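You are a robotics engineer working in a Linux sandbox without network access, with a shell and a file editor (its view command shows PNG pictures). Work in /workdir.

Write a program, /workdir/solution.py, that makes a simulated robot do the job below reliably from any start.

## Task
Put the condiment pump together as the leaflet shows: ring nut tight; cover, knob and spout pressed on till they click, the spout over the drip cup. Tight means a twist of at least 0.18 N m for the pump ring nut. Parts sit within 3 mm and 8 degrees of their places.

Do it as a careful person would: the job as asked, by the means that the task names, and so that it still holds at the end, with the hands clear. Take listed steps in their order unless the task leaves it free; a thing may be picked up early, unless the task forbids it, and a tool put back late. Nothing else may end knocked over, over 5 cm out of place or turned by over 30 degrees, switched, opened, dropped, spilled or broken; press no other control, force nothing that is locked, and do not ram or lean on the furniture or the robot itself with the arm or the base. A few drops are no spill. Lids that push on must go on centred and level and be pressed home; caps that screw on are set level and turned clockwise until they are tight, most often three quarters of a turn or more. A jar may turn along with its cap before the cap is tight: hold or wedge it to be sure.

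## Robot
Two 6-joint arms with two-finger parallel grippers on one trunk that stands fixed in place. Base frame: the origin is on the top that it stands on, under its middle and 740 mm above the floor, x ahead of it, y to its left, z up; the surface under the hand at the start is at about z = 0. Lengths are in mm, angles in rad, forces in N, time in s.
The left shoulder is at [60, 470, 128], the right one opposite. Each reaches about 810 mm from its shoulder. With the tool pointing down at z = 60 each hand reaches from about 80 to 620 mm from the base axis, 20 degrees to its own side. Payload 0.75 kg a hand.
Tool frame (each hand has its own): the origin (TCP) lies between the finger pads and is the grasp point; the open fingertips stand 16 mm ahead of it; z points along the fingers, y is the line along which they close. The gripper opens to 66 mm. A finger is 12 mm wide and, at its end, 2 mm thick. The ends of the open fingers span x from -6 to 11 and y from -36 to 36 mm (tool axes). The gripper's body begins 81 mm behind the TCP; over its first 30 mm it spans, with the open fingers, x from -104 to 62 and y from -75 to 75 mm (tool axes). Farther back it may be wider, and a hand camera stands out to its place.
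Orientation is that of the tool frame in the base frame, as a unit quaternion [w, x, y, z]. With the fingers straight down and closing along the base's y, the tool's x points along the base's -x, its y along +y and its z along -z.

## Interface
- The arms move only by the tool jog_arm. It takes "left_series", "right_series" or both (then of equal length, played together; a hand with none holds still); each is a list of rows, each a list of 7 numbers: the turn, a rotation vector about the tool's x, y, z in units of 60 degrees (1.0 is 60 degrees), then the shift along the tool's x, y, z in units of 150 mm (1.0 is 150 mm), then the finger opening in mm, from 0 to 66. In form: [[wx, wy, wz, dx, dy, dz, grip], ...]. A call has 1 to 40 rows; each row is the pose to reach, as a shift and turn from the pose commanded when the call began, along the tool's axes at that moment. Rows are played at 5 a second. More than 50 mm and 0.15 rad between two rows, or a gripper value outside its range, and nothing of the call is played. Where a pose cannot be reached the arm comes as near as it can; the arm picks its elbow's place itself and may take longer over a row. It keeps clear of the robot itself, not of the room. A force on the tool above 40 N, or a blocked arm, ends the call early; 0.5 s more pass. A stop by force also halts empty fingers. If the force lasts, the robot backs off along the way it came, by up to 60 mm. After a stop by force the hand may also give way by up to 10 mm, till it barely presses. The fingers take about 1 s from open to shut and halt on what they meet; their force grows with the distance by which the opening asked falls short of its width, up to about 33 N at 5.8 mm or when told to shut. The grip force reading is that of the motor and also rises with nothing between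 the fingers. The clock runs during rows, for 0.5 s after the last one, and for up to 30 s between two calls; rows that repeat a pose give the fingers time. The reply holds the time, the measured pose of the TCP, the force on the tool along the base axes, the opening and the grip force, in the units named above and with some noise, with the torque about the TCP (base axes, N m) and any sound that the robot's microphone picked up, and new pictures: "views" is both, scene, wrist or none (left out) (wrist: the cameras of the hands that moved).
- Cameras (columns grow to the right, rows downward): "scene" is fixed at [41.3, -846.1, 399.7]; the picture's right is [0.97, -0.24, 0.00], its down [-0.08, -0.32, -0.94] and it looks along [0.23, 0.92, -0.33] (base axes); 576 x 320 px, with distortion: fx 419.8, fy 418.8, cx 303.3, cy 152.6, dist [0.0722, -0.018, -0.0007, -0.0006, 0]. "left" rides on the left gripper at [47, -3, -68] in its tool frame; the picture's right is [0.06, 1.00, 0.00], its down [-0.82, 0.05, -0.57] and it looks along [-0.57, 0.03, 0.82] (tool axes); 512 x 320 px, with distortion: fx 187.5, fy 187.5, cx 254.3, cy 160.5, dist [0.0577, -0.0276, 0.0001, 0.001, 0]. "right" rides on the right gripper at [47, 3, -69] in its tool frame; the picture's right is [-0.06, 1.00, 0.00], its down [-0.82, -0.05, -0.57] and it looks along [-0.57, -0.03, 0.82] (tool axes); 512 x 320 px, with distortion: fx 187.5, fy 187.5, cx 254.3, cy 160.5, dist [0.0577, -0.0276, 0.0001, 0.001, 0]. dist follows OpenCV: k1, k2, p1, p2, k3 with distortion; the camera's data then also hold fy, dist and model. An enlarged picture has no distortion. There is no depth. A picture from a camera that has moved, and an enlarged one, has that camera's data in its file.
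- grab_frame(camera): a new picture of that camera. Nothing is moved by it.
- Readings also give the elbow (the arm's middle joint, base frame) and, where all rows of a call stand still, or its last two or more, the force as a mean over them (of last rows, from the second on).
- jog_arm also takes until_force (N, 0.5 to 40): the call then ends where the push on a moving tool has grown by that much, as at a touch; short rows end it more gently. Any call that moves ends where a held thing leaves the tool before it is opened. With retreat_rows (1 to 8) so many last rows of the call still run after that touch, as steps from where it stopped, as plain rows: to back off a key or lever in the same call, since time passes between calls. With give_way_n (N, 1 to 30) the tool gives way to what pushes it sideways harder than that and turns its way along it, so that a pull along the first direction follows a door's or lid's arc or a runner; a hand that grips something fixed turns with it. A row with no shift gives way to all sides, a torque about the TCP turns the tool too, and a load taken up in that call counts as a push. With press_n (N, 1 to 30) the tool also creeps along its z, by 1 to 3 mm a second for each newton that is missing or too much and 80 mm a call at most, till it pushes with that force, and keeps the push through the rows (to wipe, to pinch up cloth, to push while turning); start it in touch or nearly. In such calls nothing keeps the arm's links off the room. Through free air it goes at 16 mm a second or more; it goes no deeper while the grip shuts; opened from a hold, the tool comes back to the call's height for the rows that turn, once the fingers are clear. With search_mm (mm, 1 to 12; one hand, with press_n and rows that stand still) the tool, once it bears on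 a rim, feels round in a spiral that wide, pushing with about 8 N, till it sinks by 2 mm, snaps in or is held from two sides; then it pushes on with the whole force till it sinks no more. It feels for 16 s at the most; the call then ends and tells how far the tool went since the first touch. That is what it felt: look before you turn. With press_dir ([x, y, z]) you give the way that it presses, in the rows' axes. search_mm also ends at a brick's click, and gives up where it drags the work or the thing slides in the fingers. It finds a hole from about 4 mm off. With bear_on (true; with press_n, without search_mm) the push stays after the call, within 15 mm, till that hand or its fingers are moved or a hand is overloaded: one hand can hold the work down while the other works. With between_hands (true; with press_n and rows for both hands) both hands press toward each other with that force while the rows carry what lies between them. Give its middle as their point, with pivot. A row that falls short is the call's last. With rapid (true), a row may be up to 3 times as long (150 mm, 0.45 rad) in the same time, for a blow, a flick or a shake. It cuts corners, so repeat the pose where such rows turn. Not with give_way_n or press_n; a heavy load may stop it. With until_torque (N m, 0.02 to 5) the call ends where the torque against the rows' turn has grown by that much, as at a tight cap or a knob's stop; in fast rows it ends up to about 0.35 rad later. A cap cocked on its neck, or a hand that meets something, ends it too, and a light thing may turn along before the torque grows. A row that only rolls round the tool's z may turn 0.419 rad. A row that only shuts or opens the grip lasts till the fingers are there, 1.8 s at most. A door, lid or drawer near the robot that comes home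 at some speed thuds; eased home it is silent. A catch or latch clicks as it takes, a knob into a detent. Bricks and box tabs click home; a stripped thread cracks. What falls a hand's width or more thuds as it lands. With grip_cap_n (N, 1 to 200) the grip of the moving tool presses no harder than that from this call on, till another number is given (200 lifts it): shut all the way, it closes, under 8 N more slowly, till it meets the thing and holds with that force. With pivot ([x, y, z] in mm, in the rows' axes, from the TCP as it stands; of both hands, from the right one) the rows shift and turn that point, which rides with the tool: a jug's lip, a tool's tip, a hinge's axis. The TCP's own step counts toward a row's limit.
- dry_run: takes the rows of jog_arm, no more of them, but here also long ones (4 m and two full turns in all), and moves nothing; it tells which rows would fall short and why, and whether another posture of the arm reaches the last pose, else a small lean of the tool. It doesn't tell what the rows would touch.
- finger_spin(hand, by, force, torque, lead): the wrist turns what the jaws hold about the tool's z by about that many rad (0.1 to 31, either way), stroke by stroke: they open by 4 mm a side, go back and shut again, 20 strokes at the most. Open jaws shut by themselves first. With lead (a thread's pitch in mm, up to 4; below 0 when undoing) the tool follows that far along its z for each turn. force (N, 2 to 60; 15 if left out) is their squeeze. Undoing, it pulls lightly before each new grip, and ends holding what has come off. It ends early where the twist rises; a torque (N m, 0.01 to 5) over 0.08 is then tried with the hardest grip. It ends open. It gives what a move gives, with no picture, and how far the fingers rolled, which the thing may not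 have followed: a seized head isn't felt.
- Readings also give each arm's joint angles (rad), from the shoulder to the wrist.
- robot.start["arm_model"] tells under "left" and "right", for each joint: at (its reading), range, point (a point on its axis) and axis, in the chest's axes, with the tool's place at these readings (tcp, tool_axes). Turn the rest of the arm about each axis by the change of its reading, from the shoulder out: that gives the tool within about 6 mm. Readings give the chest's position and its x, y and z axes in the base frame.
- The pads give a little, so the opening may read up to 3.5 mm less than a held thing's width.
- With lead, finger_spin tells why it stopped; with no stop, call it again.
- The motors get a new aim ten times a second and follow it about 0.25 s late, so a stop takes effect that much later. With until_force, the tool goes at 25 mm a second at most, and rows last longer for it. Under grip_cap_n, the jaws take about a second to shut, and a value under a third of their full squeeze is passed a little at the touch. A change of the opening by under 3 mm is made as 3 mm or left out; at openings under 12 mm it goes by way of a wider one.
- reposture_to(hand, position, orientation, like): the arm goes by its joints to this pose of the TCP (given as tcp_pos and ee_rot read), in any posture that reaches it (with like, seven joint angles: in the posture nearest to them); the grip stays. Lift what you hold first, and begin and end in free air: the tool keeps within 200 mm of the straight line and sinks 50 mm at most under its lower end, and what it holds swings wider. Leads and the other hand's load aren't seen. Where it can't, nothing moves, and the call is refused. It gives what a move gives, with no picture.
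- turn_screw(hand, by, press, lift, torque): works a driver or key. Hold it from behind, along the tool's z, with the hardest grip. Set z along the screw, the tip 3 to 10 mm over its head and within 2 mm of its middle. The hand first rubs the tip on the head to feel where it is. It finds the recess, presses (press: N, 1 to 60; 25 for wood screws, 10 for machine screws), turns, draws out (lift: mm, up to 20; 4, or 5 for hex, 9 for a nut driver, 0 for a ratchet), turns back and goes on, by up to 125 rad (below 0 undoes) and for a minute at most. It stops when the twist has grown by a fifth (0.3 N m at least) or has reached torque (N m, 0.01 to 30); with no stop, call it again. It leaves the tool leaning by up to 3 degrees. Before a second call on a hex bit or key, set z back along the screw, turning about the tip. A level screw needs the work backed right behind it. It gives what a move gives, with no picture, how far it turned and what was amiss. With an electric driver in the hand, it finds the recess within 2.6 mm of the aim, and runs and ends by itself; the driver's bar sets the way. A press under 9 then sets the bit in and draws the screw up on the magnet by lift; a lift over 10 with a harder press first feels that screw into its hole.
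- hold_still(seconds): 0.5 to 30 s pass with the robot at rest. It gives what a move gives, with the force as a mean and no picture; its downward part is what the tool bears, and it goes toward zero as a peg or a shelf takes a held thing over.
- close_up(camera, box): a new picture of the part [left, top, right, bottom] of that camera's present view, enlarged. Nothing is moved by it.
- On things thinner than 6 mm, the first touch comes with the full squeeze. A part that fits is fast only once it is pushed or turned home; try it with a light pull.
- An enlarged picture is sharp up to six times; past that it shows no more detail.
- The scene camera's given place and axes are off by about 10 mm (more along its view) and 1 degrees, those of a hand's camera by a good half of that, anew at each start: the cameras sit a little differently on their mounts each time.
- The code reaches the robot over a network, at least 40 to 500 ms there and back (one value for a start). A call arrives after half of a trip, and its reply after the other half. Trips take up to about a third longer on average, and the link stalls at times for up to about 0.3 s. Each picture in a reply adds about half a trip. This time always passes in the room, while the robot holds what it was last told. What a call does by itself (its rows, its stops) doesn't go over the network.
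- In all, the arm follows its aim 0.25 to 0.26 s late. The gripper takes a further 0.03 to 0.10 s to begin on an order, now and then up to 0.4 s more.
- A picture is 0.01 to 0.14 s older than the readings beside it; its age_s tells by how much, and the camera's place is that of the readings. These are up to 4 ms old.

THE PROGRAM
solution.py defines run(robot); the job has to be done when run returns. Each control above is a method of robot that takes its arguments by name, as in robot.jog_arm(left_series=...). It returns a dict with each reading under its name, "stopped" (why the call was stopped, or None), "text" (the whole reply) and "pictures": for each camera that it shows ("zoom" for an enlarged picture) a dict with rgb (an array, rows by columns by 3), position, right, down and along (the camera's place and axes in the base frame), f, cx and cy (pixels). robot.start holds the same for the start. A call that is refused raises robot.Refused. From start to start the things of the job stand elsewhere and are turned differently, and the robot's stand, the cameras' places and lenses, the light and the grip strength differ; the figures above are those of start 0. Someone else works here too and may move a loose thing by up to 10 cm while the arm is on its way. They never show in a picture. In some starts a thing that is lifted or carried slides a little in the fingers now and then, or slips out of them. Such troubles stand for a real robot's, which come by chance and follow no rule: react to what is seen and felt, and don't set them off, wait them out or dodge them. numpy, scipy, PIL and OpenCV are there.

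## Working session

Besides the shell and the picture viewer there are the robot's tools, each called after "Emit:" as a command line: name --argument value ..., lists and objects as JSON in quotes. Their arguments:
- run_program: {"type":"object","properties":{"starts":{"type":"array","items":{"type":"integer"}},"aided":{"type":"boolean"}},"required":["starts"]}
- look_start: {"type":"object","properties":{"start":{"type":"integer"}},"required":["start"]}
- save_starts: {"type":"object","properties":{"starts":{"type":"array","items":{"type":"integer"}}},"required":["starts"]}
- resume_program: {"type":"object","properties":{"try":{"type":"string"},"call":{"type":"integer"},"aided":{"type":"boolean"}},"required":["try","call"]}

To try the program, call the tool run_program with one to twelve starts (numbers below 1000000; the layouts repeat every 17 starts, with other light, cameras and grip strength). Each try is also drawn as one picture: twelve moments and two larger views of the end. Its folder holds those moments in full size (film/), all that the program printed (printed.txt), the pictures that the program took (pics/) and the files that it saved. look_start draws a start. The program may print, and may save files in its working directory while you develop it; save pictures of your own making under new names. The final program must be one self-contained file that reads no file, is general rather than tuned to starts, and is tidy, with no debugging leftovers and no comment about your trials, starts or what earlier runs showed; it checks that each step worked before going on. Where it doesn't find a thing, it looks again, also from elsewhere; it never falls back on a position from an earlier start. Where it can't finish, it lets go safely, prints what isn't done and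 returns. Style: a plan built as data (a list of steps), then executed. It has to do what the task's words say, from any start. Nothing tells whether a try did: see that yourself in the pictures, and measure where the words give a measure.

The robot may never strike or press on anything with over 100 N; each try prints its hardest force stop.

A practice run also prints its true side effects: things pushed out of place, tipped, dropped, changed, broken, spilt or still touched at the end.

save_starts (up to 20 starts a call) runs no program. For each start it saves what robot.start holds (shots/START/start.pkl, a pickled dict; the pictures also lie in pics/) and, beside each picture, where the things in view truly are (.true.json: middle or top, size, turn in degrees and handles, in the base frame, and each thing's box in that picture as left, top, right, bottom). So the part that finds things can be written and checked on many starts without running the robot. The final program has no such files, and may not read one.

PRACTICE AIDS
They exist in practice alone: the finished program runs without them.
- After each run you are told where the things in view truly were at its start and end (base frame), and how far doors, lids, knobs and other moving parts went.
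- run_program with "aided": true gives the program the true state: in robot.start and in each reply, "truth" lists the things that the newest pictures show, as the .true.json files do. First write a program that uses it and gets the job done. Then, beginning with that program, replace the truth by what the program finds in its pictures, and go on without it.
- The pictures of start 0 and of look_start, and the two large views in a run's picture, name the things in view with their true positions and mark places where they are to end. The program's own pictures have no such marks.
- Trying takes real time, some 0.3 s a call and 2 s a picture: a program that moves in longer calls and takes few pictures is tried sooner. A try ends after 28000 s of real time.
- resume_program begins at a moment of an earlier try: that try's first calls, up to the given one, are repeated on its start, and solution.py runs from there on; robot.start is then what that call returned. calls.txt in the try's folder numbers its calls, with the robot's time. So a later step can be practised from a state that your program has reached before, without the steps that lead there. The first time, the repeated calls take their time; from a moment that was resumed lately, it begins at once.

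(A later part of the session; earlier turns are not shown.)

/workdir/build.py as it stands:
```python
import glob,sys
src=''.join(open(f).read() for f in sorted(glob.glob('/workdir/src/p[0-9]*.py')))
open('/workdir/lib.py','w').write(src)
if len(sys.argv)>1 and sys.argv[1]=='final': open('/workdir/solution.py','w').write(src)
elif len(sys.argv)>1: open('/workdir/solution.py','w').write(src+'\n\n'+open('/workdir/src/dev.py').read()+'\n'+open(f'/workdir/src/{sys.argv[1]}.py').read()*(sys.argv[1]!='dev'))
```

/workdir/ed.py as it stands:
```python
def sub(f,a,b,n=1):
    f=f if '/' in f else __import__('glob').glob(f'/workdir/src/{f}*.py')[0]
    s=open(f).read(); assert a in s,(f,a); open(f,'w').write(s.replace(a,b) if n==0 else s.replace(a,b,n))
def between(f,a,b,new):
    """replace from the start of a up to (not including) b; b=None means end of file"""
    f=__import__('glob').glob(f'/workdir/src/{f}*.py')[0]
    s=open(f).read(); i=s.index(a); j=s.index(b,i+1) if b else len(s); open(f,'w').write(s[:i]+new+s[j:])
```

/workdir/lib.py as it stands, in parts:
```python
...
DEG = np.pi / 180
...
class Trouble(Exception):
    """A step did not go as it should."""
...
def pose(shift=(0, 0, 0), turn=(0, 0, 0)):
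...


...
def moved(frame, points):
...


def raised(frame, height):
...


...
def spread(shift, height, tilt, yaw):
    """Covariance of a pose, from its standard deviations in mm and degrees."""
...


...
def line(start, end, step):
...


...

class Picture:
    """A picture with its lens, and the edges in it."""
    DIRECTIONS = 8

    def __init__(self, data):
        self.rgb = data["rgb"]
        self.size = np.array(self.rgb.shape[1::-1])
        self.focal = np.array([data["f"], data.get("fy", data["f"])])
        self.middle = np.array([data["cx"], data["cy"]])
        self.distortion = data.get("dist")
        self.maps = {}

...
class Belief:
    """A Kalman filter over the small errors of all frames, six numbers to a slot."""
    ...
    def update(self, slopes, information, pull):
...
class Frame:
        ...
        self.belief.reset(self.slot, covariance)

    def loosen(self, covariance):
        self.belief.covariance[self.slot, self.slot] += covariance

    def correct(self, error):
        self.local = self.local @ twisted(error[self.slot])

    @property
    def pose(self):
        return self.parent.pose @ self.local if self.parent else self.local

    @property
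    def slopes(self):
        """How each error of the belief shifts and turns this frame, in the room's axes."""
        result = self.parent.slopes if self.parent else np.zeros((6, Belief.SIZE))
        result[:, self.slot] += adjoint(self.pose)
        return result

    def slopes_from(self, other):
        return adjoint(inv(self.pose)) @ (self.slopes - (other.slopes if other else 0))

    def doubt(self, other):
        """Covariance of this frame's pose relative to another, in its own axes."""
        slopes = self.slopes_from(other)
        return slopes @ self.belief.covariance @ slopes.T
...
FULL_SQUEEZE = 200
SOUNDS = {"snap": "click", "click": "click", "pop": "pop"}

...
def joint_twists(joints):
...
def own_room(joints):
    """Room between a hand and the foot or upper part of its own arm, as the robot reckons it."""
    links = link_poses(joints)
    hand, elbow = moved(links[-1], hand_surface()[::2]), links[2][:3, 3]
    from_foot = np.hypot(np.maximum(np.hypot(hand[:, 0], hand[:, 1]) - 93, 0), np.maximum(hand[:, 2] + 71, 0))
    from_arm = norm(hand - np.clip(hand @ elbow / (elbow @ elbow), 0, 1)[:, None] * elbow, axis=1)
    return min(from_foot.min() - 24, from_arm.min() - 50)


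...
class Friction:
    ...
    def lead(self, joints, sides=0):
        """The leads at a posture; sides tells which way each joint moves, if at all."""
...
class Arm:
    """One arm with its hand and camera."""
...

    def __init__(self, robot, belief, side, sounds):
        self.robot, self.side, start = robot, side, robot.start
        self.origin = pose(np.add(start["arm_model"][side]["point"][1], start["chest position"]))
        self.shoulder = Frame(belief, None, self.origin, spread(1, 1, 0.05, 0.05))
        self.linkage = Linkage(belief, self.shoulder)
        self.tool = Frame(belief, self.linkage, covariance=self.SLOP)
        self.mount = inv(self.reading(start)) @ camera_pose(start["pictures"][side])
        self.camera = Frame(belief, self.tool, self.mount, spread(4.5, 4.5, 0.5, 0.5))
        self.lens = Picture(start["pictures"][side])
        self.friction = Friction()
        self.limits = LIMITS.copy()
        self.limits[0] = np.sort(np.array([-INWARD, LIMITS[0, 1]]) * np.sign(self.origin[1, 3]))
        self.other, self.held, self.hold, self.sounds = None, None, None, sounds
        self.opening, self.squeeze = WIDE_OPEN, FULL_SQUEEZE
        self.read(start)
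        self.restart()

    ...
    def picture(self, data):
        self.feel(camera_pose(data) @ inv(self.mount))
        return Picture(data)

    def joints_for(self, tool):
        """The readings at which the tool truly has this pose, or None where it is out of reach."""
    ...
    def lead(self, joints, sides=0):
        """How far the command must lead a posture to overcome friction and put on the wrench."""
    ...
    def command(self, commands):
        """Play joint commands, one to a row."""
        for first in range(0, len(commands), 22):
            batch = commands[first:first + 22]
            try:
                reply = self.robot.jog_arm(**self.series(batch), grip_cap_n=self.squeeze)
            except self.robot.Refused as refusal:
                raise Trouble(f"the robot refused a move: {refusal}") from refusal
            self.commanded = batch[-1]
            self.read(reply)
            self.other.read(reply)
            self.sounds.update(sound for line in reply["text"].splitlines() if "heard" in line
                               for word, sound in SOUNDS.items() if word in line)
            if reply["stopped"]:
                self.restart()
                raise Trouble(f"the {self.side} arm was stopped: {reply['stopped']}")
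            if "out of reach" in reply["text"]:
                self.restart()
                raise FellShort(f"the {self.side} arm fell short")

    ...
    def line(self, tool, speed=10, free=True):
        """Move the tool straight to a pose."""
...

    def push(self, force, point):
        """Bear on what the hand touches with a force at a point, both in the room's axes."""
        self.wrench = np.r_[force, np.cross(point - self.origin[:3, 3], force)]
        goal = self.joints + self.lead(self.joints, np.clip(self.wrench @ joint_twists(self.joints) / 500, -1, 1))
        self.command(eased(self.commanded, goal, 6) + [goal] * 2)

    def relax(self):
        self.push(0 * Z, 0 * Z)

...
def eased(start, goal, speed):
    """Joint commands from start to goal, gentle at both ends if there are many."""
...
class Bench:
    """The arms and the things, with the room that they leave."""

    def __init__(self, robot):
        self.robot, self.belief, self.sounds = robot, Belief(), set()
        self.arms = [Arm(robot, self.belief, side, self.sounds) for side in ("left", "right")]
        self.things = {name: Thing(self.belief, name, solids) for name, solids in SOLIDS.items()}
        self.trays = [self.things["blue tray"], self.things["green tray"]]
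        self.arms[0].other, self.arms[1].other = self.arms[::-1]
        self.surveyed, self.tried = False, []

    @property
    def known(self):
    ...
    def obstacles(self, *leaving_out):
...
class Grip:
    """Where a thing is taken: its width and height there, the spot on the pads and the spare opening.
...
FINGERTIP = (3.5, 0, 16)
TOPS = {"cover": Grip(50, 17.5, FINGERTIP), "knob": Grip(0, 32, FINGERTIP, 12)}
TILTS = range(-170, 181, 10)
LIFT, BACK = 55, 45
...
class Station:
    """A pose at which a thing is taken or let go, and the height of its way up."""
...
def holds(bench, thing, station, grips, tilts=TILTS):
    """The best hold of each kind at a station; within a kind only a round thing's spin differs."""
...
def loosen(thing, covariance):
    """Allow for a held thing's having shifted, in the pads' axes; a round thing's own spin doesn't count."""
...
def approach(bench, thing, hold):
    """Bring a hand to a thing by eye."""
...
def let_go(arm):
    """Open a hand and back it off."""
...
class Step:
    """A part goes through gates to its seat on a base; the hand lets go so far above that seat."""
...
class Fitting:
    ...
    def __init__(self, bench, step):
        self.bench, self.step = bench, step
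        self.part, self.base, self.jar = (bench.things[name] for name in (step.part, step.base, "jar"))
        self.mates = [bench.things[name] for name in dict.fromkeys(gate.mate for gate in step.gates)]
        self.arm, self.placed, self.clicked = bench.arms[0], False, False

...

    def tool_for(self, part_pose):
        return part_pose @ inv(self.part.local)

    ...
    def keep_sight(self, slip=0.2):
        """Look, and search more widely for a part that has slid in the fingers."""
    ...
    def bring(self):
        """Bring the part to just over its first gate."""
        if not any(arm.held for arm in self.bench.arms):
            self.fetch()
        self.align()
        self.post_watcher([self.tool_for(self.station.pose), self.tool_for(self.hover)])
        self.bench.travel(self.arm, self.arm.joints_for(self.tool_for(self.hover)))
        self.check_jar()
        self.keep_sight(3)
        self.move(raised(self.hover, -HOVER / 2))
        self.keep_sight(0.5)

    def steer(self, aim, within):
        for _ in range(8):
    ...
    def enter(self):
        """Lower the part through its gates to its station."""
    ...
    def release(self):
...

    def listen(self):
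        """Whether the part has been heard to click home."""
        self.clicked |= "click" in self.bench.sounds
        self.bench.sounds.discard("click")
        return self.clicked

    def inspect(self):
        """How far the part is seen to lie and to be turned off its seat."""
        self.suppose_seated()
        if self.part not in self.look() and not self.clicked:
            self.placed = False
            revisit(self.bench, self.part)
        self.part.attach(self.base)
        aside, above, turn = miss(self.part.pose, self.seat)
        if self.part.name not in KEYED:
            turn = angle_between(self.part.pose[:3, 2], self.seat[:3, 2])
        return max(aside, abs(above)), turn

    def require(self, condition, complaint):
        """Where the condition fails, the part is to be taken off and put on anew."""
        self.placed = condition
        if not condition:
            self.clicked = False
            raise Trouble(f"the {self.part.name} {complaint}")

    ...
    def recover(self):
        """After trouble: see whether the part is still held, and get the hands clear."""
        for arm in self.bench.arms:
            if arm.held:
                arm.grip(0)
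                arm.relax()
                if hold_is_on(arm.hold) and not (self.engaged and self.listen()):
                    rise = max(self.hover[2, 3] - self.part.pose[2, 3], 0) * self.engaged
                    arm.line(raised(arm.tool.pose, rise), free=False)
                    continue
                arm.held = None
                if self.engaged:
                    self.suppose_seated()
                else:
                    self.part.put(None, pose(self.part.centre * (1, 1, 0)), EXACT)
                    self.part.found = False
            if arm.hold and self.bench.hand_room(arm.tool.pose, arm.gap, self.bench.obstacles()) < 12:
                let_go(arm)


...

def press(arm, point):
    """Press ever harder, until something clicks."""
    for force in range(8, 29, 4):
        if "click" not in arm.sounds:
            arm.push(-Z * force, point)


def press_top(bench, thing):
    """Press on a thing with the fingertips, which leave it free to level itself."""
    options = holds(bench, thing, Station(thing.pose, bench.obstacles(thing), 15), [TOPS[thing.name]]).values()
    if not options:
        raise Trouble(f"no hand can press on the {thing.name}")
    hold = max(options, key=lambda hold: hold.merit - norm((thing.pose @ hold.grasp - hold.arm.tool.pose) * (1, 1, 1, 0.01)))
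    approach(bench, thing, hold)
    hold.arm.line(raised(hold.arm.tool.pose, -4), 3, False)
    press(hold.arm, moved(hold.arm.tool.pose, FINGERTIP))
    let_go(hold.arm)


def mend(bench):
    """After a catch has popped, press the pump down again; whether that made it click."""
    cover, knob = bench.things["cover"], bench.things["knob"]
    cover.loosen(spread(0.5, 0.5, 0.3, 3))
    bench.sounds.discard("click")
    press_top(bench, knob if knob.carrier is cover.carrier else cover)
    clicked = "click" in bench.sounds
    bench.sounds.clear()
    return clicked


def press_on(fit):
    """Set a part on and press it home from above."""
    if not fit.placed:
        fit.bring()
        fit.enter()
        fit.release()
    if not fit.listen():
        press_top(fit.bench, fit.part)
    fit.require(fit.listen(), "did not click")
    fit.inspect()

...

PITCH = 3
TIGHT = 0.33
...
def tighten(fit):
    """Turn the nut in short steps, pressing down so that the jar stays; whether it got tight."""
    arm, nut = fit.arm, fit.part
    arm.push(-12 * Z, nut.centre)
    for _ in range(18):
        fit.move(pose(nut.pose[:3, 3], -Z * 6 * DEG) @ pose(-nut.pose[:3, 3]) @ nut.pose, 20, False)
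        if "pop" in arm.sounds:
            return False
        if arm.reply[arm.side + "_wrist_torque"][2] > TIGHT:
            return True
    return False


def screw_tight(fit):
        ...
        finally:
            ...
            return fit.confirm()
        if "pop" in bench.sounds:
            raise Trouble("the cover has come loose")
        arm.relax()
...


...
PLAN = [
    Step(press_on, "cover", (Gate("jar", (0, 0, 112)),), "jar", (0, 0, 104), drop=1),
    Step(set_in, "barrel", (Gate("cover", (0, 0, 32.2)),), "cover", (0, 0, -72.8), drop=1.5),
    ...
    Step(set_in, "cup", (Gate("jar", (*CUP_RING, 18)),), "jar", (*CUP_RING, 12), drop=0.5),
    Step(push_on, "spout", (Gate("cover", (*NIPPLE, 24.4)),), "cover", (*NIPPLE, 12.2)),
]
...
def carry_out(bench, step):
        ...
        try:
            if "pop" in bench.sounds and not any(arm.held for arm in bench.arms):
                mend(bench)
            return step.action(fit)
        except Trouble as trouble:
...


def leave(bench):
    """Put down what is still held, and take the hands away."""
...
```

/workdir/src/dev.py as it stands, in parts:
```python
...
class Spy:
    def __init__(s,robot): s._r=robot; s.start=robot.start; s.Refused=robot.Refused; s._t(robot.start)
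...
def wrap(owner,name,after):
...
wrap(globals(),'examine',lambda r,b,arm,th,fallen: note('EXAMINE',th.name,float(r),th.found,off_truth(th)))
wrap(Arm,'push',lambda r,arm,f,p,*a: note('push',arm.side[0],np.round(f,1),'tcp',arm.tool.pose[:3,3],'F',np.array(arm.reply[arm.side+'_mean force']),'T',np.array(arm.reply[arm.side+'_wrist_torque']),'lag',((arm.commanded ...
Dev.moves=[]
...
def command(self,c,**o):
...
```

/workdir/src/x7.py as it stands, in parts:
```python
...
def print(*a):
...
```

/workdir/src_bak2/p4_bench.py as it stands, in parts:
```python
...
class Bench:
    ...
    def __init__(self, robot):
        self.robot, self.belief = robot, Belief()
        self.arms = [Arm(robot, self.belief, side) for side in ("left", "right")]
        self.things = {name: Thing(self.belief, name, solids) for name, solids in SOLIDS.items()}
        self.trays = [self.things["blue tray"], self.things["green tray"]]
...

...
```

```bash
cd /workdir; python - <<'E'
from ed import *
sub('p2','''    def __init__(self, data):
        self.rgb = data["rgb"]
''','''    def __init__(self, data, cast):
        self.rgb = data["rgb"] / cast
''')
sub('p2','''class Picture:''','''def colour_cast(data):
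    """The colour in which a camera shows grey, which most of a wide view is."""
    colours = data["rgb"].reshape(-1, 3).astype(np.float32)
    colours = colours[(colours.max(1) > 15) & (colours.max(1) < 245)]
    return np.median(colours / colours.mean(1, keepdims=True), axis=0)


class Picture:''')
sub('p3','''        self.lens = Picture(start["pictures"][side])
''','''        self.cast = colour_cast(start["pictures"][side])
        self.lens = Picture(start["pictures"][side], self.cast)
''')
sub('p3','return Picture(data)','return Picture(data, self.cast)')
sub('p3','''    """Room between a hand and the foot or upper part of its own arm, as the robot reckons it."""''',
'''    """Room from a hand to the foot or upper part of its own arm, and from its wrist to the first joint's axis."""''')
sub('p3','return min(from_foot.min() - 24, from_arm.min() - 50)','return min(from_foot.min() - 24, from_arm.min() - 50, moved(inv(links[0]), links[3][:3, 3])[0] - 50)')
sub('p3','side, sounds):','side, catches):')
sub('p3','self.hold, self.sounds = None, None, None, sounds','self.hold, self.catches = None, None, None, catches')
sub('p3','SOUNDS = {"snap": "click", "click": "click", "pop": "pop"}','CATCH_SOUNDS = {"snap": 1, "click": 1, "pop": -1}')
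sub('p3','''            self.sounds.update(sound for line in reply["text"].splitlines() if "heard" in line
                               for word, sound in SOUNDS.items() if word in line)
''','''            for line in reply["text"].splitlines():
                for sound, change in CATCH_SOUNDS.items() if "heard" in line else ():
                    self.catches += [change] * line.count(sound)
''')
between('p3','    def push(self','    def relax','''    def push(self, force, point, tool=None):
        """Bear on what the hand touches with a force at a point, in the room's axes, from this pose or a given one."""
        self.wrench = np.r_[force, np.cross(point - self.origin[:3, 3], force)]
        base = None if tool is None else self.joints_for(tool)
        base = self.joints if base is None else base
        goal = base + self.lead(base, np.clip(self.wrench @ joint_twists(base) / 500, -0.25, 0.25))
        self.command(eased(self.commanded, goal, 6) + [goal] * 3)

''')
sub('p4','''        self.robot, self.belief, self.sounds = robot, Belief(), set()
        self.arms = [Arm(robot, self.belief, side, self.sounds) for side in ("left", "right")]''','''        self.robot, self.belief = robot, Belief()
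        self.catches, self.catches_due = [], 0
        self.arms = [Arm(robot, self.belief, side, self.catches) for side in ("left", "right")]''')
sub('p4','''    """The arms and the things, with the room that they leave."""''','''    """The arms and the things, with the room that they leave.

    The list of catches has a 1 for each that was heard to click home and a -1 for each that popped open.
    """''')
sub('p6','''TOPS = {"cover": Grip(50, 17.5, FINGERTIP), "knob": Grip(0, 32, FINGERTIP, 12)}
''','''ASTRIDE_THE_NECK = Grip(50, 17.5, FINGERTIP)
''')
sub('p7','self.arm, self.placed, self.clicked = bench.arms[0], False, False','self.arm, self.placed, self.catches_before = bench.arms[0], False, len(bench.catches)')
between('p7','    def listen(self):','    def inspect(self):','')
sub('p7','''    def tool_for(self''','''    @property
    def sounded(self):
        """Whether a catch has been heard since the part was brought."""
        return len(self.bench.catches) > self.catches_before

    @property
    def clicked(self):
        return sum(self.bench.catches) > self.bench.catches_due

    def tool_for(self''')
sub('p7','''        self.keep_sight(0.5)
''','''        self.keep_sight(0.5)
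        self.catches_before = len(self.bench.catches)
''')
sub('p7','''            self.clicked = False
''','''            self.catches_before = len(self.bench.catches)
''')
sub('p7','not (self.engaged and self.listen())','not (self.engaged and self.sounded)')
between('p8','def press(arm, point):','PITCH = 3','''def press(arm, point):
    """Press straight down ever harder, until a catch is heard."""
    start, heard = arm.tool.pose, len(arm.catches)
    for force in range(8, 33, 4):
        if len(arm.catches) == heard:
            arm.push(-Z * force, point, raised(start, arm.tool.pose[2, 3] - start[2, 3]))


def press_cover(bench):
    """Press on the cover with the fingertips, which leave it free to level itself."""
    cover = bench.things["cover"]
    cover.loosen(spread(0.5, 0.5, 0.3, 3))
    options = holds(bench, cover, Station(cover.pose, bench.obstacles(cover), 15), [ASTRIDE_THE_NECK]).values()
    if not options:
        raise Trouble("no hand can press on the cover")
    hold = max(options, key=lambda hold: hold.merit - norm((cover.pose @ hold.grasp - hold.arm.tool.pose) * (1, 1, 1, 0.01)))
    approach(bench, cover, hold)
    hold.arm.line(raised(hold.arm.tool.pose, -5), 3, False)
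    press(hold.arm, moved(hold.arm.tool.pose, FINGERTIP))
    let_go(hold.arm)


def mend(bench):
    """Press the cover home again where it has popped open."""
    if sum(bench.catches) < bench.catches_due and not any(arm.held for arm in bench.arms):
        press_cover(bench)
        bench.catches += [1] * (bench.catches_due - sum(bench.catches))


def press_on(fit):
    """Press a part on till it clicks; the cover, which bears all the others, has to be fast as well."""
    if not fit.placed:
        fit.bring()
        fit.enter()
        if fit.part.name != "cover" and not fit.sounded:
            press(fit.arm, fit.part.pose[:3, 3])
        fit.release()
    if not fit.clicked:
        press_cover(fit.bench)
    fit.require(fit.clicked, "did not click")
    turn = fit.inspect()[1]
    fit.require(fit.part.name != "spout" or turn < 6.5 * DEG, "points the wrong way")
    fit.bench.catches_due += 1


''')
sub('p8','''        if "pop" in arm.sounds:
            return False''','''        if sum(arm.catches) < fit.bench.catches_due:
            return False''')
sub('p8','''        if "pop" in bench.sounds:
''','''        if sum(bench.catches) < bench.catches_due:
''')
sub('p8','''            if "pop" in bench.sounds and not any(arm.held for arm in bench.arms):
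                mend(bench)
''','''            mend(bench)
''')
sub('p8','Step(push_on','Step(press_on')
sub('/workdir/src/dev.py',"wrap(Arm,'push',lambda r,arm,f,p,*a:","wrap(Arm,'push',lambda r,arm,f,p,*a,**k:")
E
grep -n "Picture(" src/p*.py; grep -n "\.rgb" src/p*.py; python build.py x7; python -c "import lib" && echo ok
```

```text
src/p3_belief.py:209:        self.lens = Picture(start["pictures"][side], self.cast)
src/p3_belief.py:246:        return Picture(data, self.cast)
src/p2_vision.py:28:        self.rgb = data["rgb"] / cast
src/p2_vision.py:29:        self.size = np.array(self.rgb.shape[1::-1])
src/p2_vision.py:55:        return cv2.GaussianBlur(self.rgb.astype(np.float32), (0, 0), 1.0)
ok
```

```bash
cd /workdir; ls; wc -l src/*.py; cat resume.txt 2>/dev/null
```

```text
ba.py
ba2.py
base0.py
build.py
ed.py
fake.py
fing.py
fit.py
fr.py
kin.py
lay.py
lg.sh
lib.py
log.txt
mont.py
off.py
on.py
ov
pics
probe3.pkl
rect.py
rect2.py
resume.txt
rng.sh
runs
shots
solution.py
src
src_bak1
src_bak2
st.py
start0
sum.sh
t1.py
t10.py
t2.py
t3.py
t4.py
t5.py
t6.py
t7.py
t8.py
t9.py
tp.py
tp2.py
tq.py
v
vis0.py
   132 src/dev.py
   323 src/p1_shapes.py
   196 src/p2_vision.py
   358 src/p3_belief.py
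   245 src/p4_bench.py
   286 src/p5_search.py
   353 src/p6_grasp.py
   255 src/p7_fit.py
   203 src/p8_finish.py
    29 src/x1.py
    33 src/x2.py
    17 src/x3.py
    34 src/x4.py
    26 src/x5.py
    29 src/x6.py
    32 src/x7.py
    18 src/x8.py
    18 src/x9.py
  2587 total
038_start17 survey
```

```bash
cd /workdir; cat src/p7_fit.py src/p8_finish.py; cat src/x7.py; rm -f resume.txt
```

```text
# ---------------------------------------------------------------- putting a part on

@dataclass(frozen=True)
class Gate:
    """A point of a mate that a part must get past, and the height on the part that meets it."""
    mate: str
    point: tuple
    height: float = 0


@dataclass(frozen=True)
class Step:
    """A part goes through gates to its seat on a base; the hand lets go so far above that seat."""
    action: callable
    part: str
    gates: tuple
    base: str
    seat: tuple
    drop: float = 0


HOVER = 14
EASY = 6
GROPING = np.vstack([np.zeros((3, 3)), circle(1.3, 0, 5)[0], circle(2.6, 0, 8)[0]])


class Fitting:
    """The work on one step, with an arm that works and one that watches."""

    def __init__(self, bench, step):
        self.bench, self.step = bench, step
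        self.part, self.base, self.jar = (bench.things[name] for name in (step.part, step.base, "jar"))
        self.mates = [bench.things[name] for name in dict.fromkeys(gate.mate for gate in step.gates)]
        self.arm, self.placed, self.catches_before = bench.arms[0], False, len(bench.catches)

    @property
    def watcher(self):
        return self.arm.other

    def upright(self, point):
        """The part's pose when its foot is at a point."""
        result = self.jar.pose.copy()
        result[:3, 3] = point
        return result

    @property
    def seat(self):
        return self.upright(moved(self.base.pose, self.step.seat))

    def entry(self, gate):
        return self.upright(moved(self.bench.things[gate.mate].pose, gate.point) - Z * gate.height)

    @property
    def hover(self):
        return raised(self.entry(self.step.gates[0]), HOVER)

    @property
    def mouth(self):
        return moved(self.mates[0].pose, self.step.gates[0].point)

    @property
    def station(self):
        end = raised(self.seat, self.step.drop)
        return Station(end, self.bench.obstacles(self.part), max(self.hover[2, 3] - end[2, 3], 30))

    @property
    def engaged(self):
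        """Whether the part is in its gates or right over them."""
        aside, above, _ = miss(self.part.pose, self.hover)
        return aside < 6 and above < 8

    @property
    def sounded(self):
        """Whether a catch has been heard since the part was brought."""
        return len(self.bench.catches) > self.catches_before

    @property
    def clicked(self):
        return sum(self.bench.catches) > self.bench.catches_due

    def tool_for(self, part_pose):
        return part_pose @ inv(self.part.local)

    def move(self, part_pose, speed=10, free=True):
        self.arm.line(self.tool_for(part_pose), speed, free)

    def look(self, slip=0.2):
        """Let both cameras see the part and its mates; gives the things that were seen."""
        if self.arm.held:
            loosen(self.part, slip ** 2 * SLIDING)
        points = np.vstack([mate.cloud for mate in self.mates])
        near = (points[:, 2] > self.mouth[2] - 30) & (norm(points - self.mouth, axis=1) < 65)
        seen = set()
        for arm in (self.watcher, self.arm):
            picture = self.bench.photograph(arm, np.vstack([points[near], self.part.cloud]))
            seen |= {thing for thing in (*self.mates, self.part) if self.bench.register(arm, picture, thing)}
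        return seen

    def keep_sight(self, slip=0.2):
        """Look, and search more widely for a part that has slid in the fingers."""
        if not any(self.part in self.look(allowance) for allowance in (slip, 3, 7)):
            raise Trouble(f"the {self.part.name} does not show in the hand")

    def post_watcher(self, tools):
        """Bring the idle arm to where it sees the place from the side."""
        bench, watcher = self.bench, self.watcher
        clouds = [bench.arm_cloud(self.arm, joints) for joints in
                  [self.arm.joints, *(self.arm.joints_for(tool) for tool in tools)] if joints is not None]
        watcher.grip(WIDE_OPEN)
        bench.travel(watcher, bench.vantage(watcher, self.mouth + 5 * Z, outward(watcher, self.mouth), 25 * DEG, 220,
                                            np.vstack(clouds)))
        self.check_jar()

    def check_jar(self):
        """See that the jar is where it was, or nearly; else find it anew."""
        for drift in (0.3, 4):
            self.jar.loosen(spread(drift, 0.1 * drift, 0.02 * drift, drift))
            if sight(self.bench, self.watcher, self.jar) is not False:
                return
        self.bench.park(self.arm)
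        revisit(self.bench, self.jar)
        raise Trouble("the jar has moved")

    def fetch(self):
        """Take up the part, if need be by way of the other arm."""
        bench, part, grips = self.bench, self.part, GRIPS[self.part.name]
        revisit(bench, part)
        source = Station(part.pose, bench.obstacles(part), max(LIFT, self.station.lift * self.engaged))
        takings = holds(bench, part, source, grips + HANDLES.get(part.name, []))
        leavings = holds(bench, part, self.station, grips)
        if not takings:
            raise Trouble(f"no hand can get at the {part.name}")
        direct = direct_hold(takings, leavings)
        to_beat = direct.merit + 0.7 if direct else 0
        if to_beat < min(EASY, best_of(takings.values()).merit):
            relay = best_relay(bench, part, takings, leavings) if part.name != "spout" else None
            if relay and relay.merit > to_beat:
                pick_up(bench, part, relay.hold, source.lift)
                put_down(bench, relay.hold.arm, relay.station)
                return self.fetch()
            meeting = best_meeting(bench, part, takings.values(), leavings)
            if meeting and meeting.merit > to_beat:
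                pick_up(bench, part, meeting.hold, source.lift)
                return hand_over(bench, meeting)
        if not direct:
            raise Trouble(f"no grasp takes the {part.name} to its place")
        pick_up(bench, part, direct, source.lift)

    def align(self):
        """Choose how the held part is to be turned on its seat; if there is no way, pass it on or put it down."""
        bench, part = self.bench, self.part
        self.arm = next(arm for arm in bench.arms if arm.held)
        merit, spin = best_spin(bench, part, self.arm.hold, self.station, spins(part))
        if merit > 0:
            return part.attach(self.arm.tool, inv(spin))
        leavings = holds(bench, part, self.station, GRIPS[part.name])
        meeting = best_meeting(bench, part, [replace(self.arm.hold, grasp=inv(part.local))], leavings)
        if meeting:
            hand_over(bench, meeting)
        else:
            set_aside(bench, self.arm)
        raise Trouble(f"the {part.name} had to be taken anew")

    def bring(self):
        """Bring the part to just over its first gate."""
        if not any(arm.held for arm in self.bench.arms):
            self.fetch()
        self.align()
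        self.post_watcher([self.tool_for(self.station.pose), self.tool_for(self.hover)])
        self.bench.travel(self.arm, self.arm.joints_for(self.tool_for(self.hover)))
        self.check_jar()
        self.keep_sight(3)
        self.move(raised(self.hover, -HOVER / 2))
        self.keep_sight(0.5)
        self.catches_before = len(self.bench.catches)

    def steer(self, aim, within):
        for _ in range(8):
            aside, above, tilt = miss(self.part.pose, aim)
            if aside < within and abs(above) < 2 and tilt < 1 * DEG:
                return
            self.move(aim)

    def pass_gate(self, gate):
        """Lower the part past a gate; where it lands on the rim, lift it and try anew."""
        for offset in GROPING:
            self.steer(pose(offset + 4 * Z) @ self.entry(gate), 1.0)
            self.move(pose(offset - 6 * Z) @ self.entry(gate), 3, False)
            self.keep_sight()
            if miss(self.part.pose, self.entry(gate))[1] < -2.5:
                return
        raise Trouble(f"the {self.part.name} does not go past the {gate.mate}")

    def enter(self):
        """Lower the part through its gates to its station."""
        for gate in self.step.gates:
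            self.pass_gate(gate)
        for _ in range(3):
            if miss(self.part.pose, self.station.pose)[1] < 1.5:
                return
            self.move(self.station.pose, 5, False)
            self.keep_sight()

    def suppose_seated(self):
        doubt = spread(1, 2.5, 1.5, 3 if self.part.name in KEYED else 0.01)
        self.part.put(self.base, inv(self.base.pose) @ self.seat, doubt)
        self.placed = True

    def release(self):
        self.suppose_seated()
        let_go(self.arm)

    def inspect(self):
        """How far the part is seen to lie and to be turned off its seat."""
        self.suppose_seated()
        if self.part not in self.look() and not self.clicked:
            self.placed = False
            revisit(self.bench, self.part)
        self.part.attach(self.base)
        aside, above, turn = miss(self.part.pose, self.seat)
        if self.part.name not in KEYED:
            turn = angle_between(self.part.pose[:3, 2], self.seat[:3, 2])
        return max(aside, abs(above)), turn

    def require(self, condition, complaint):
        """Where the condition fails, the part is to be taken off and put on anew."""
        self.placed = condition
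        if not condition:
            self.catches_before = len(self.bench.catches)
            raise Trouble(f"the {self.part.name} {complaint}")

    def confirm(self):
        distance, turn = self.inspect()
        self.require(distance < 2.3 and turn < 6 * DEG, "is not on its seat")

    def recover(self):
        """After trouble: see whether the part is still held, and get the hands clear."""
        for arm in self.bench.arms:
            if arm.held:
                arm.grip(0)
                arm.relax()
                if hold_is_on(arm.hold) and not (self.engaged and self.sounded):
                    rise = max(self.hover[2, 3] - self.part.pose[2, 3], 0) * self.engaged
                    arm.line(raised(arm.tool.pose, rise), free=False)
                    continue
                arm.held = None
                if self.engaged:
                    self.suppose_seated()
                else:
                    self.part.put(None, pose(self.part.centre * (1, 1, 0)), EXACT)
                    self.part.found = False
            if arm.hold and self.bench.hand_room(arm.tool.pose, arm.gap, self.bench.obstacles()) < 12:
                let_go(arm)


# ---------------------------------------------------------------- the kinds of step

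def set_in(fit):
    if not fit.placed:
        fit.bring()
        fit.enter()
        fit.release()
    fit.confirm()


def drop_in(fit):
    """Let a part fall down the barrel."""
    if fit.placed:
        return
    fit.bring()
    if fit.station.pose[2, 3] < fit.mouth[2] - 5:
        fit.enter()
    else:
        fit.steer(fit.station.pose, 1.2)
        fit.keep_sight()
        fit.require(miss(fit.part.pose, fit.station.pose)[0] < 3, "is not over the barrel")
    fit.release()


def press(arm, point):
    """Press straight down ever harder, until a catch is heard."""
    start, heard = arm.tool.pose, len(arm.catches)
    for force in range(8, 33, 4):
        if len(arm.catches) == heard:
            arm.push(-Z * force, point, raised(start, arm.tool.pose[2, 3] - start[2, 3]))


def press_cover(bench):
    """Press on the cover with the fingertips, which leave it free to level itself."""
    cover = bench.things["cover"]
    cover.loosen(spread(0.5, 0.5, 0.3, 3))
    options = holds(bench, cover, Station(cover.pose, bench.obstacles(cover), 15), [ASTRIDE_THE_NECK]).values()
    if not options:
        raise Trouble("no hand can press on the cover")
    hold = max(options, key=lambda hold: hold.merit - norm((cover.pose @ hold.grasp - hold.arm.tool.pose) * (1, 1, 1, 0.01)))
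    approach(bench, cover, hold)
    hold.arm.line(raised(hold.arm.tool.pose, -5), 3, False)
    press(hold.arm, moved(hold.arm.tool.pose, FINGERTIP))
    let_go(hold.arm)


def mend(bench):
    """Press the cover home again where it has popped open."""
    if sum(bench.catches) < bench.catches_due and not any(arm.held for arm in bench.arms):
        press_cover(bench)
        bench.catches += [1] * (bench.catches_due - sum(bench.catches))


def press_on(fit):
    """Press a part on till it clicks; the cover, which bears all the others, has to be fast as well."""
    if not fit.placed:
        fit.bring()
        fit.enter()
        if fit.part.name != "cover" and not fit.sounded:
            press(fit.arm, fit.part.pose[:3, 3])
        fit.release()
    if not fit.clicked:
        press_cover(fit.bench)
    fit.require(fit.clicked, "did not click")
    turn = fit.inspect()[1]
    fit.require(fit.part.name != "spout" or turn < 6.5 * DEG, "points the wrong way")
    fit.bench.catches_due += 1


PITCH = 3
TIGHT = 0.33


def swing(bench, nut):
    """The hold and the grasps of the most upright wide stroke round a nut, clockwise."""
    grip, station = replace(GRIPS[nut.name][0], spare=13), Station(pose(nut.pose[:3, 3]), bench.obstacles(nut), 12)
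    options = []
    for arm, tilt, middle in product(bench.arms, (0, 6, 12, 18, 24, 30), (0, -20, 20)):
        grasps = [grip.grasp(tilt, outward(arm, nut.centre) / DEG + middle + yaw) for yaw in range(60, -61, -10)]
        worst = min(ease(bench, arm, nut, station, grip, grasp) for grasp in grasps[::2])
        if worst > 0:
            options.append((Hold(worst - 0.125 * tilt, arm, grip, grasps[0]), grasps))
    if not options:
        raise Trouble("no hand can turn the nut")
    return max(options, key=lambda option: option[0].merit)


def run_down(fit, grasps):
    """Turn the loose nut through a stroke; the grip is too light to wrench the cover off."""
    start, count = fit.part.pose[:3, 3], len(grasps)
    path = [fit.arm.joints_for(pose(start - Z * 2 * i / count) @ grasp) for i, grasp in enumerate(grasps)]
    fit.arm.follow(path[1:], 12, False)


def tighten(fit):
    """Turn the nut in short steps, pressing down so that the jar stays; whether it got tight."""
    arm, nut = fit.arm, fit.part
    arm.push(-12 * Z, nut.centre)
    for _ in range(18):
        fit.move(pose(nut.pose[:3, 3], -Z * 6 * DEG) @ pose(-nut.pose[:3, 3]) @ nut.pose, 20, False)
        if sum(arm.catches) < fit.bench.catches_due:
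            return False
        if arm.reply[arm.side + "_wrist_torque"][2] > TIGHT:
            return True
    return False


def screw_tight(fit):
    bench, nut = fit.bench, fit.part
    hold, grasps = swing(bench, nut)
    arm = fit.arm = hold.arm
    fit.post_watcher([pose(nut.pose[:3, 3]) @ grasp for grasp in grasps[::3]])
    arm.hold = hold
    arm.grip(hold.grip.opening)
    bench.travel(arm, arm.joints_for(pose(nut.pose[:3, 3] + 12 * Z) @ grasps[0]))
    fit.check_jar()
    for stroke in range(18):
        if nut not in fit.look():
            raise Trouble("the nut does not show")
        for _ in range(4):
            aside, above, _ = miss(arm.tool.pose, pose(nut.pose[:3, 3]) @ grasps[0])
            if aside > 1 or abs(above) > 2:
                arm.line(pose(nut.pose[:3, 3]) @ grasps[0])
        loose = miss(nut.pose, fit.seat)[1] > 0.6 and stroke < 11
        arm.grip(0, 8 if loose else FULL_SQUEEZE)
        if not hold_is_on(hold):
            raise Trouble("the fingers missed the nut")
        local, start = nut.local, arm.tool.pose
        nut.attach(arm.tool)
        try:
            tight = run_down(fit, grasps) if loose else tighten(fit)
        finally:
            turn = wrapped(heading(start[:3, 1]) - heading(arm.tool.pose[:3, 1]))
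            nut.put(fit.base, raised(local, -PITCH * turn / (2 * np.pi)), spread(0.3, 0.3, 0.2, 0.01))
            fit.jar.loosen(spread(2, 0, 0, 3))
        if tight:
            let_go(arm)
            return fit.confirm()
        if sum(bench.catches) < bench.catches_due:
            raise Trouble("the cover has come loose")
        arm.relax()
        arm.grip(hold.grip.opening)
        arm.follow([arm.joints_for(pose(nut.pose[:3, 3]) @ grasp) for grasp in grasps[::-1]], 20)
    raise Trouble("the nut does not get tight")


# ---------------------------------------------------------------- the plan

TIP, SHOULDER, MOUTH = (0, 0, 90), (0, 0, 79), (0, 0, 115)
PLAN = [
    Step(press_on, "cover", (Gate("jar", (0, 0, 112)),), "jar", (0, 0, 104), drop=1),
    Step(set_in, "barrel", (Gate("cover", (0, 0, 32.2)),), "cover", (0, 0, -72.8), drop=1.5),
    Step(drop_in, "ball", (Gate("barrel", MOUTH),), "barrel", (0, 0, 2.5), drop=112.5),
    Step(drop_in, "spring", (Gate("barrel", MOUTH),), "barrel", (0, 0, 22), drop=73),
    Step(set_in, "plunger", (Gate("barrel", MOUTH),), "barrel", (0, 0, 77), drop=1),
    Step(set_in, "nut", (Gate("plunger", TIP, 21), Gate("plunger", SHOULDER, 21), Gate("barrel", MOUTH)),
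         "barrel", (0, 0, 104), drop=0.5),
    Step(screw_tight, "nut", (Gate("plunger", TIP), Gate("cover", (0, 0, 32.2))), "barrel", (0, 0, 95)),
    Step(set_in, "collar", (Gate("plunger", TIP), Gate("plunger", SHOULDER)), "nut", (0, 0, 25), drop=1),
    Step(press_on, "knob", (Gate("plunger", TIP),), "plunger", (0, 0, 79.5), drop=2.5),
    Step(set_in, "cup", (Gate("jar", (*CUP_RING, 18)),), "jar", (*CUP_RING, 12), drop=0.5),
    Step(press_on, "spout", (Gate("cover", (*NIPPLE, 24.4)),), "cover", (*NIPPLE, 12.2)),
]
TRIES = 6


def carry_out(bench, step):
    fit = Fitting(bench, step)
    for _ in range(TRIES):
        try:
            mend(bench)
            return step.action(fit)
        except Trouble as trouble:
            print(f"{step.part}: {trouble}")
            with suppress(Trouble):
                fit.recover()
    raise Trouble(f"giving up on the {step.part}")


def leave(bench):
    """Put down what is still held, and take the hands away."""
    for arm in bench.arms:
        try:
            if arm.held:
                set_aside(bench, arm)
            bench.park(arm)
        except Trouble as trouble:
            print(f"The {arm.side} arm stays where it is: {trouble}")


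def run(robot):
    bench, to_do = Bench(robot), list(PLAN)
    try:
        survey(bench)
        while to_do:
            carry_out(bench, to_do[0])
            to_do.pop(0)
        print("The pump is together.")
    except Trouble as trouble:
        print(f"Stopped, {trouble}. Not done:", ", ".join(f"{step.action.__name__} {step.part}" for step in to_do))
    leave(bench)
def rel(f,txt=''):
    t=Dev.truth.get(f.part.name,{}); note('REL',txt,f.part.name,twist_of(inv(f.seat)@f.part.pose)*[1,1,1,57.3,57.3,57.3],t.get('foot_top_z'),t.get('tilt'),'age',Dev.calls-t.get('call',0))
wrap(Fitting,'look',lambda r,f,*a: rel(f,','.join(sorted(t.name for t in r))))
wrap(globals(),'swing',lambda r,*a: note('SWING',r[0].arm.side,angle_between(r[1][0][:3,2],-Z)/DEG))
for _n in('direct_hold','best_relay','best_meeting'):
    wrap(globals(),_n,lambda r,*a,_n=_n: note('PLAN',_n,r and r.merit) if _n!='direct_hold' or (len(a[0])>16 and len(a[1])>16) else None)
_print=print
def print(*a):
    note('SAY',*a)
    if a[0] in('DONE','FAILED','EXC','end'): _print(*a)
_recover=Fitting.recover
def recover(self):
    import traceback
    note('WHERE',' < '.join(f.name for f in traceback.extract_tb(sys.exc_info()[2])[::-1] if f.name not in('g','f')))
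    try: _recover(self)
    except Trouble as e: note('RECOVER FAILED',e); raise
    finally: note('RECOVERED',[a.held and a.held.name for a in self.bench.arms],off_truth(self.part))
Fitting.recover=recover
def tag_of(step): return 'tight' if step.action is screw_tight else step.part
@guarded
def run(robot):
    b,tag=load(robot)
    if b is None:
        b=Bench(robot); survey(b); save(b,'survey'); tag='survey'
        for t in b.things.values(): note('FOUND',t.name,off_truth(t))
    names=['survey']+[tag_of(s) for s in PLAN]
    try:
        for step in PLAN[names.index(tag):]:
            note('STEP',tag_of(step)); carry_out(b,step); save(b,tag_of(step))
        print('DONE')
    except Trouble as e: print('FAILED',e)
    leave(b)
```

```bash
cd /workdir; python build.py x7 && python -c "import solution; print('ok')"
```

```text
ok
```

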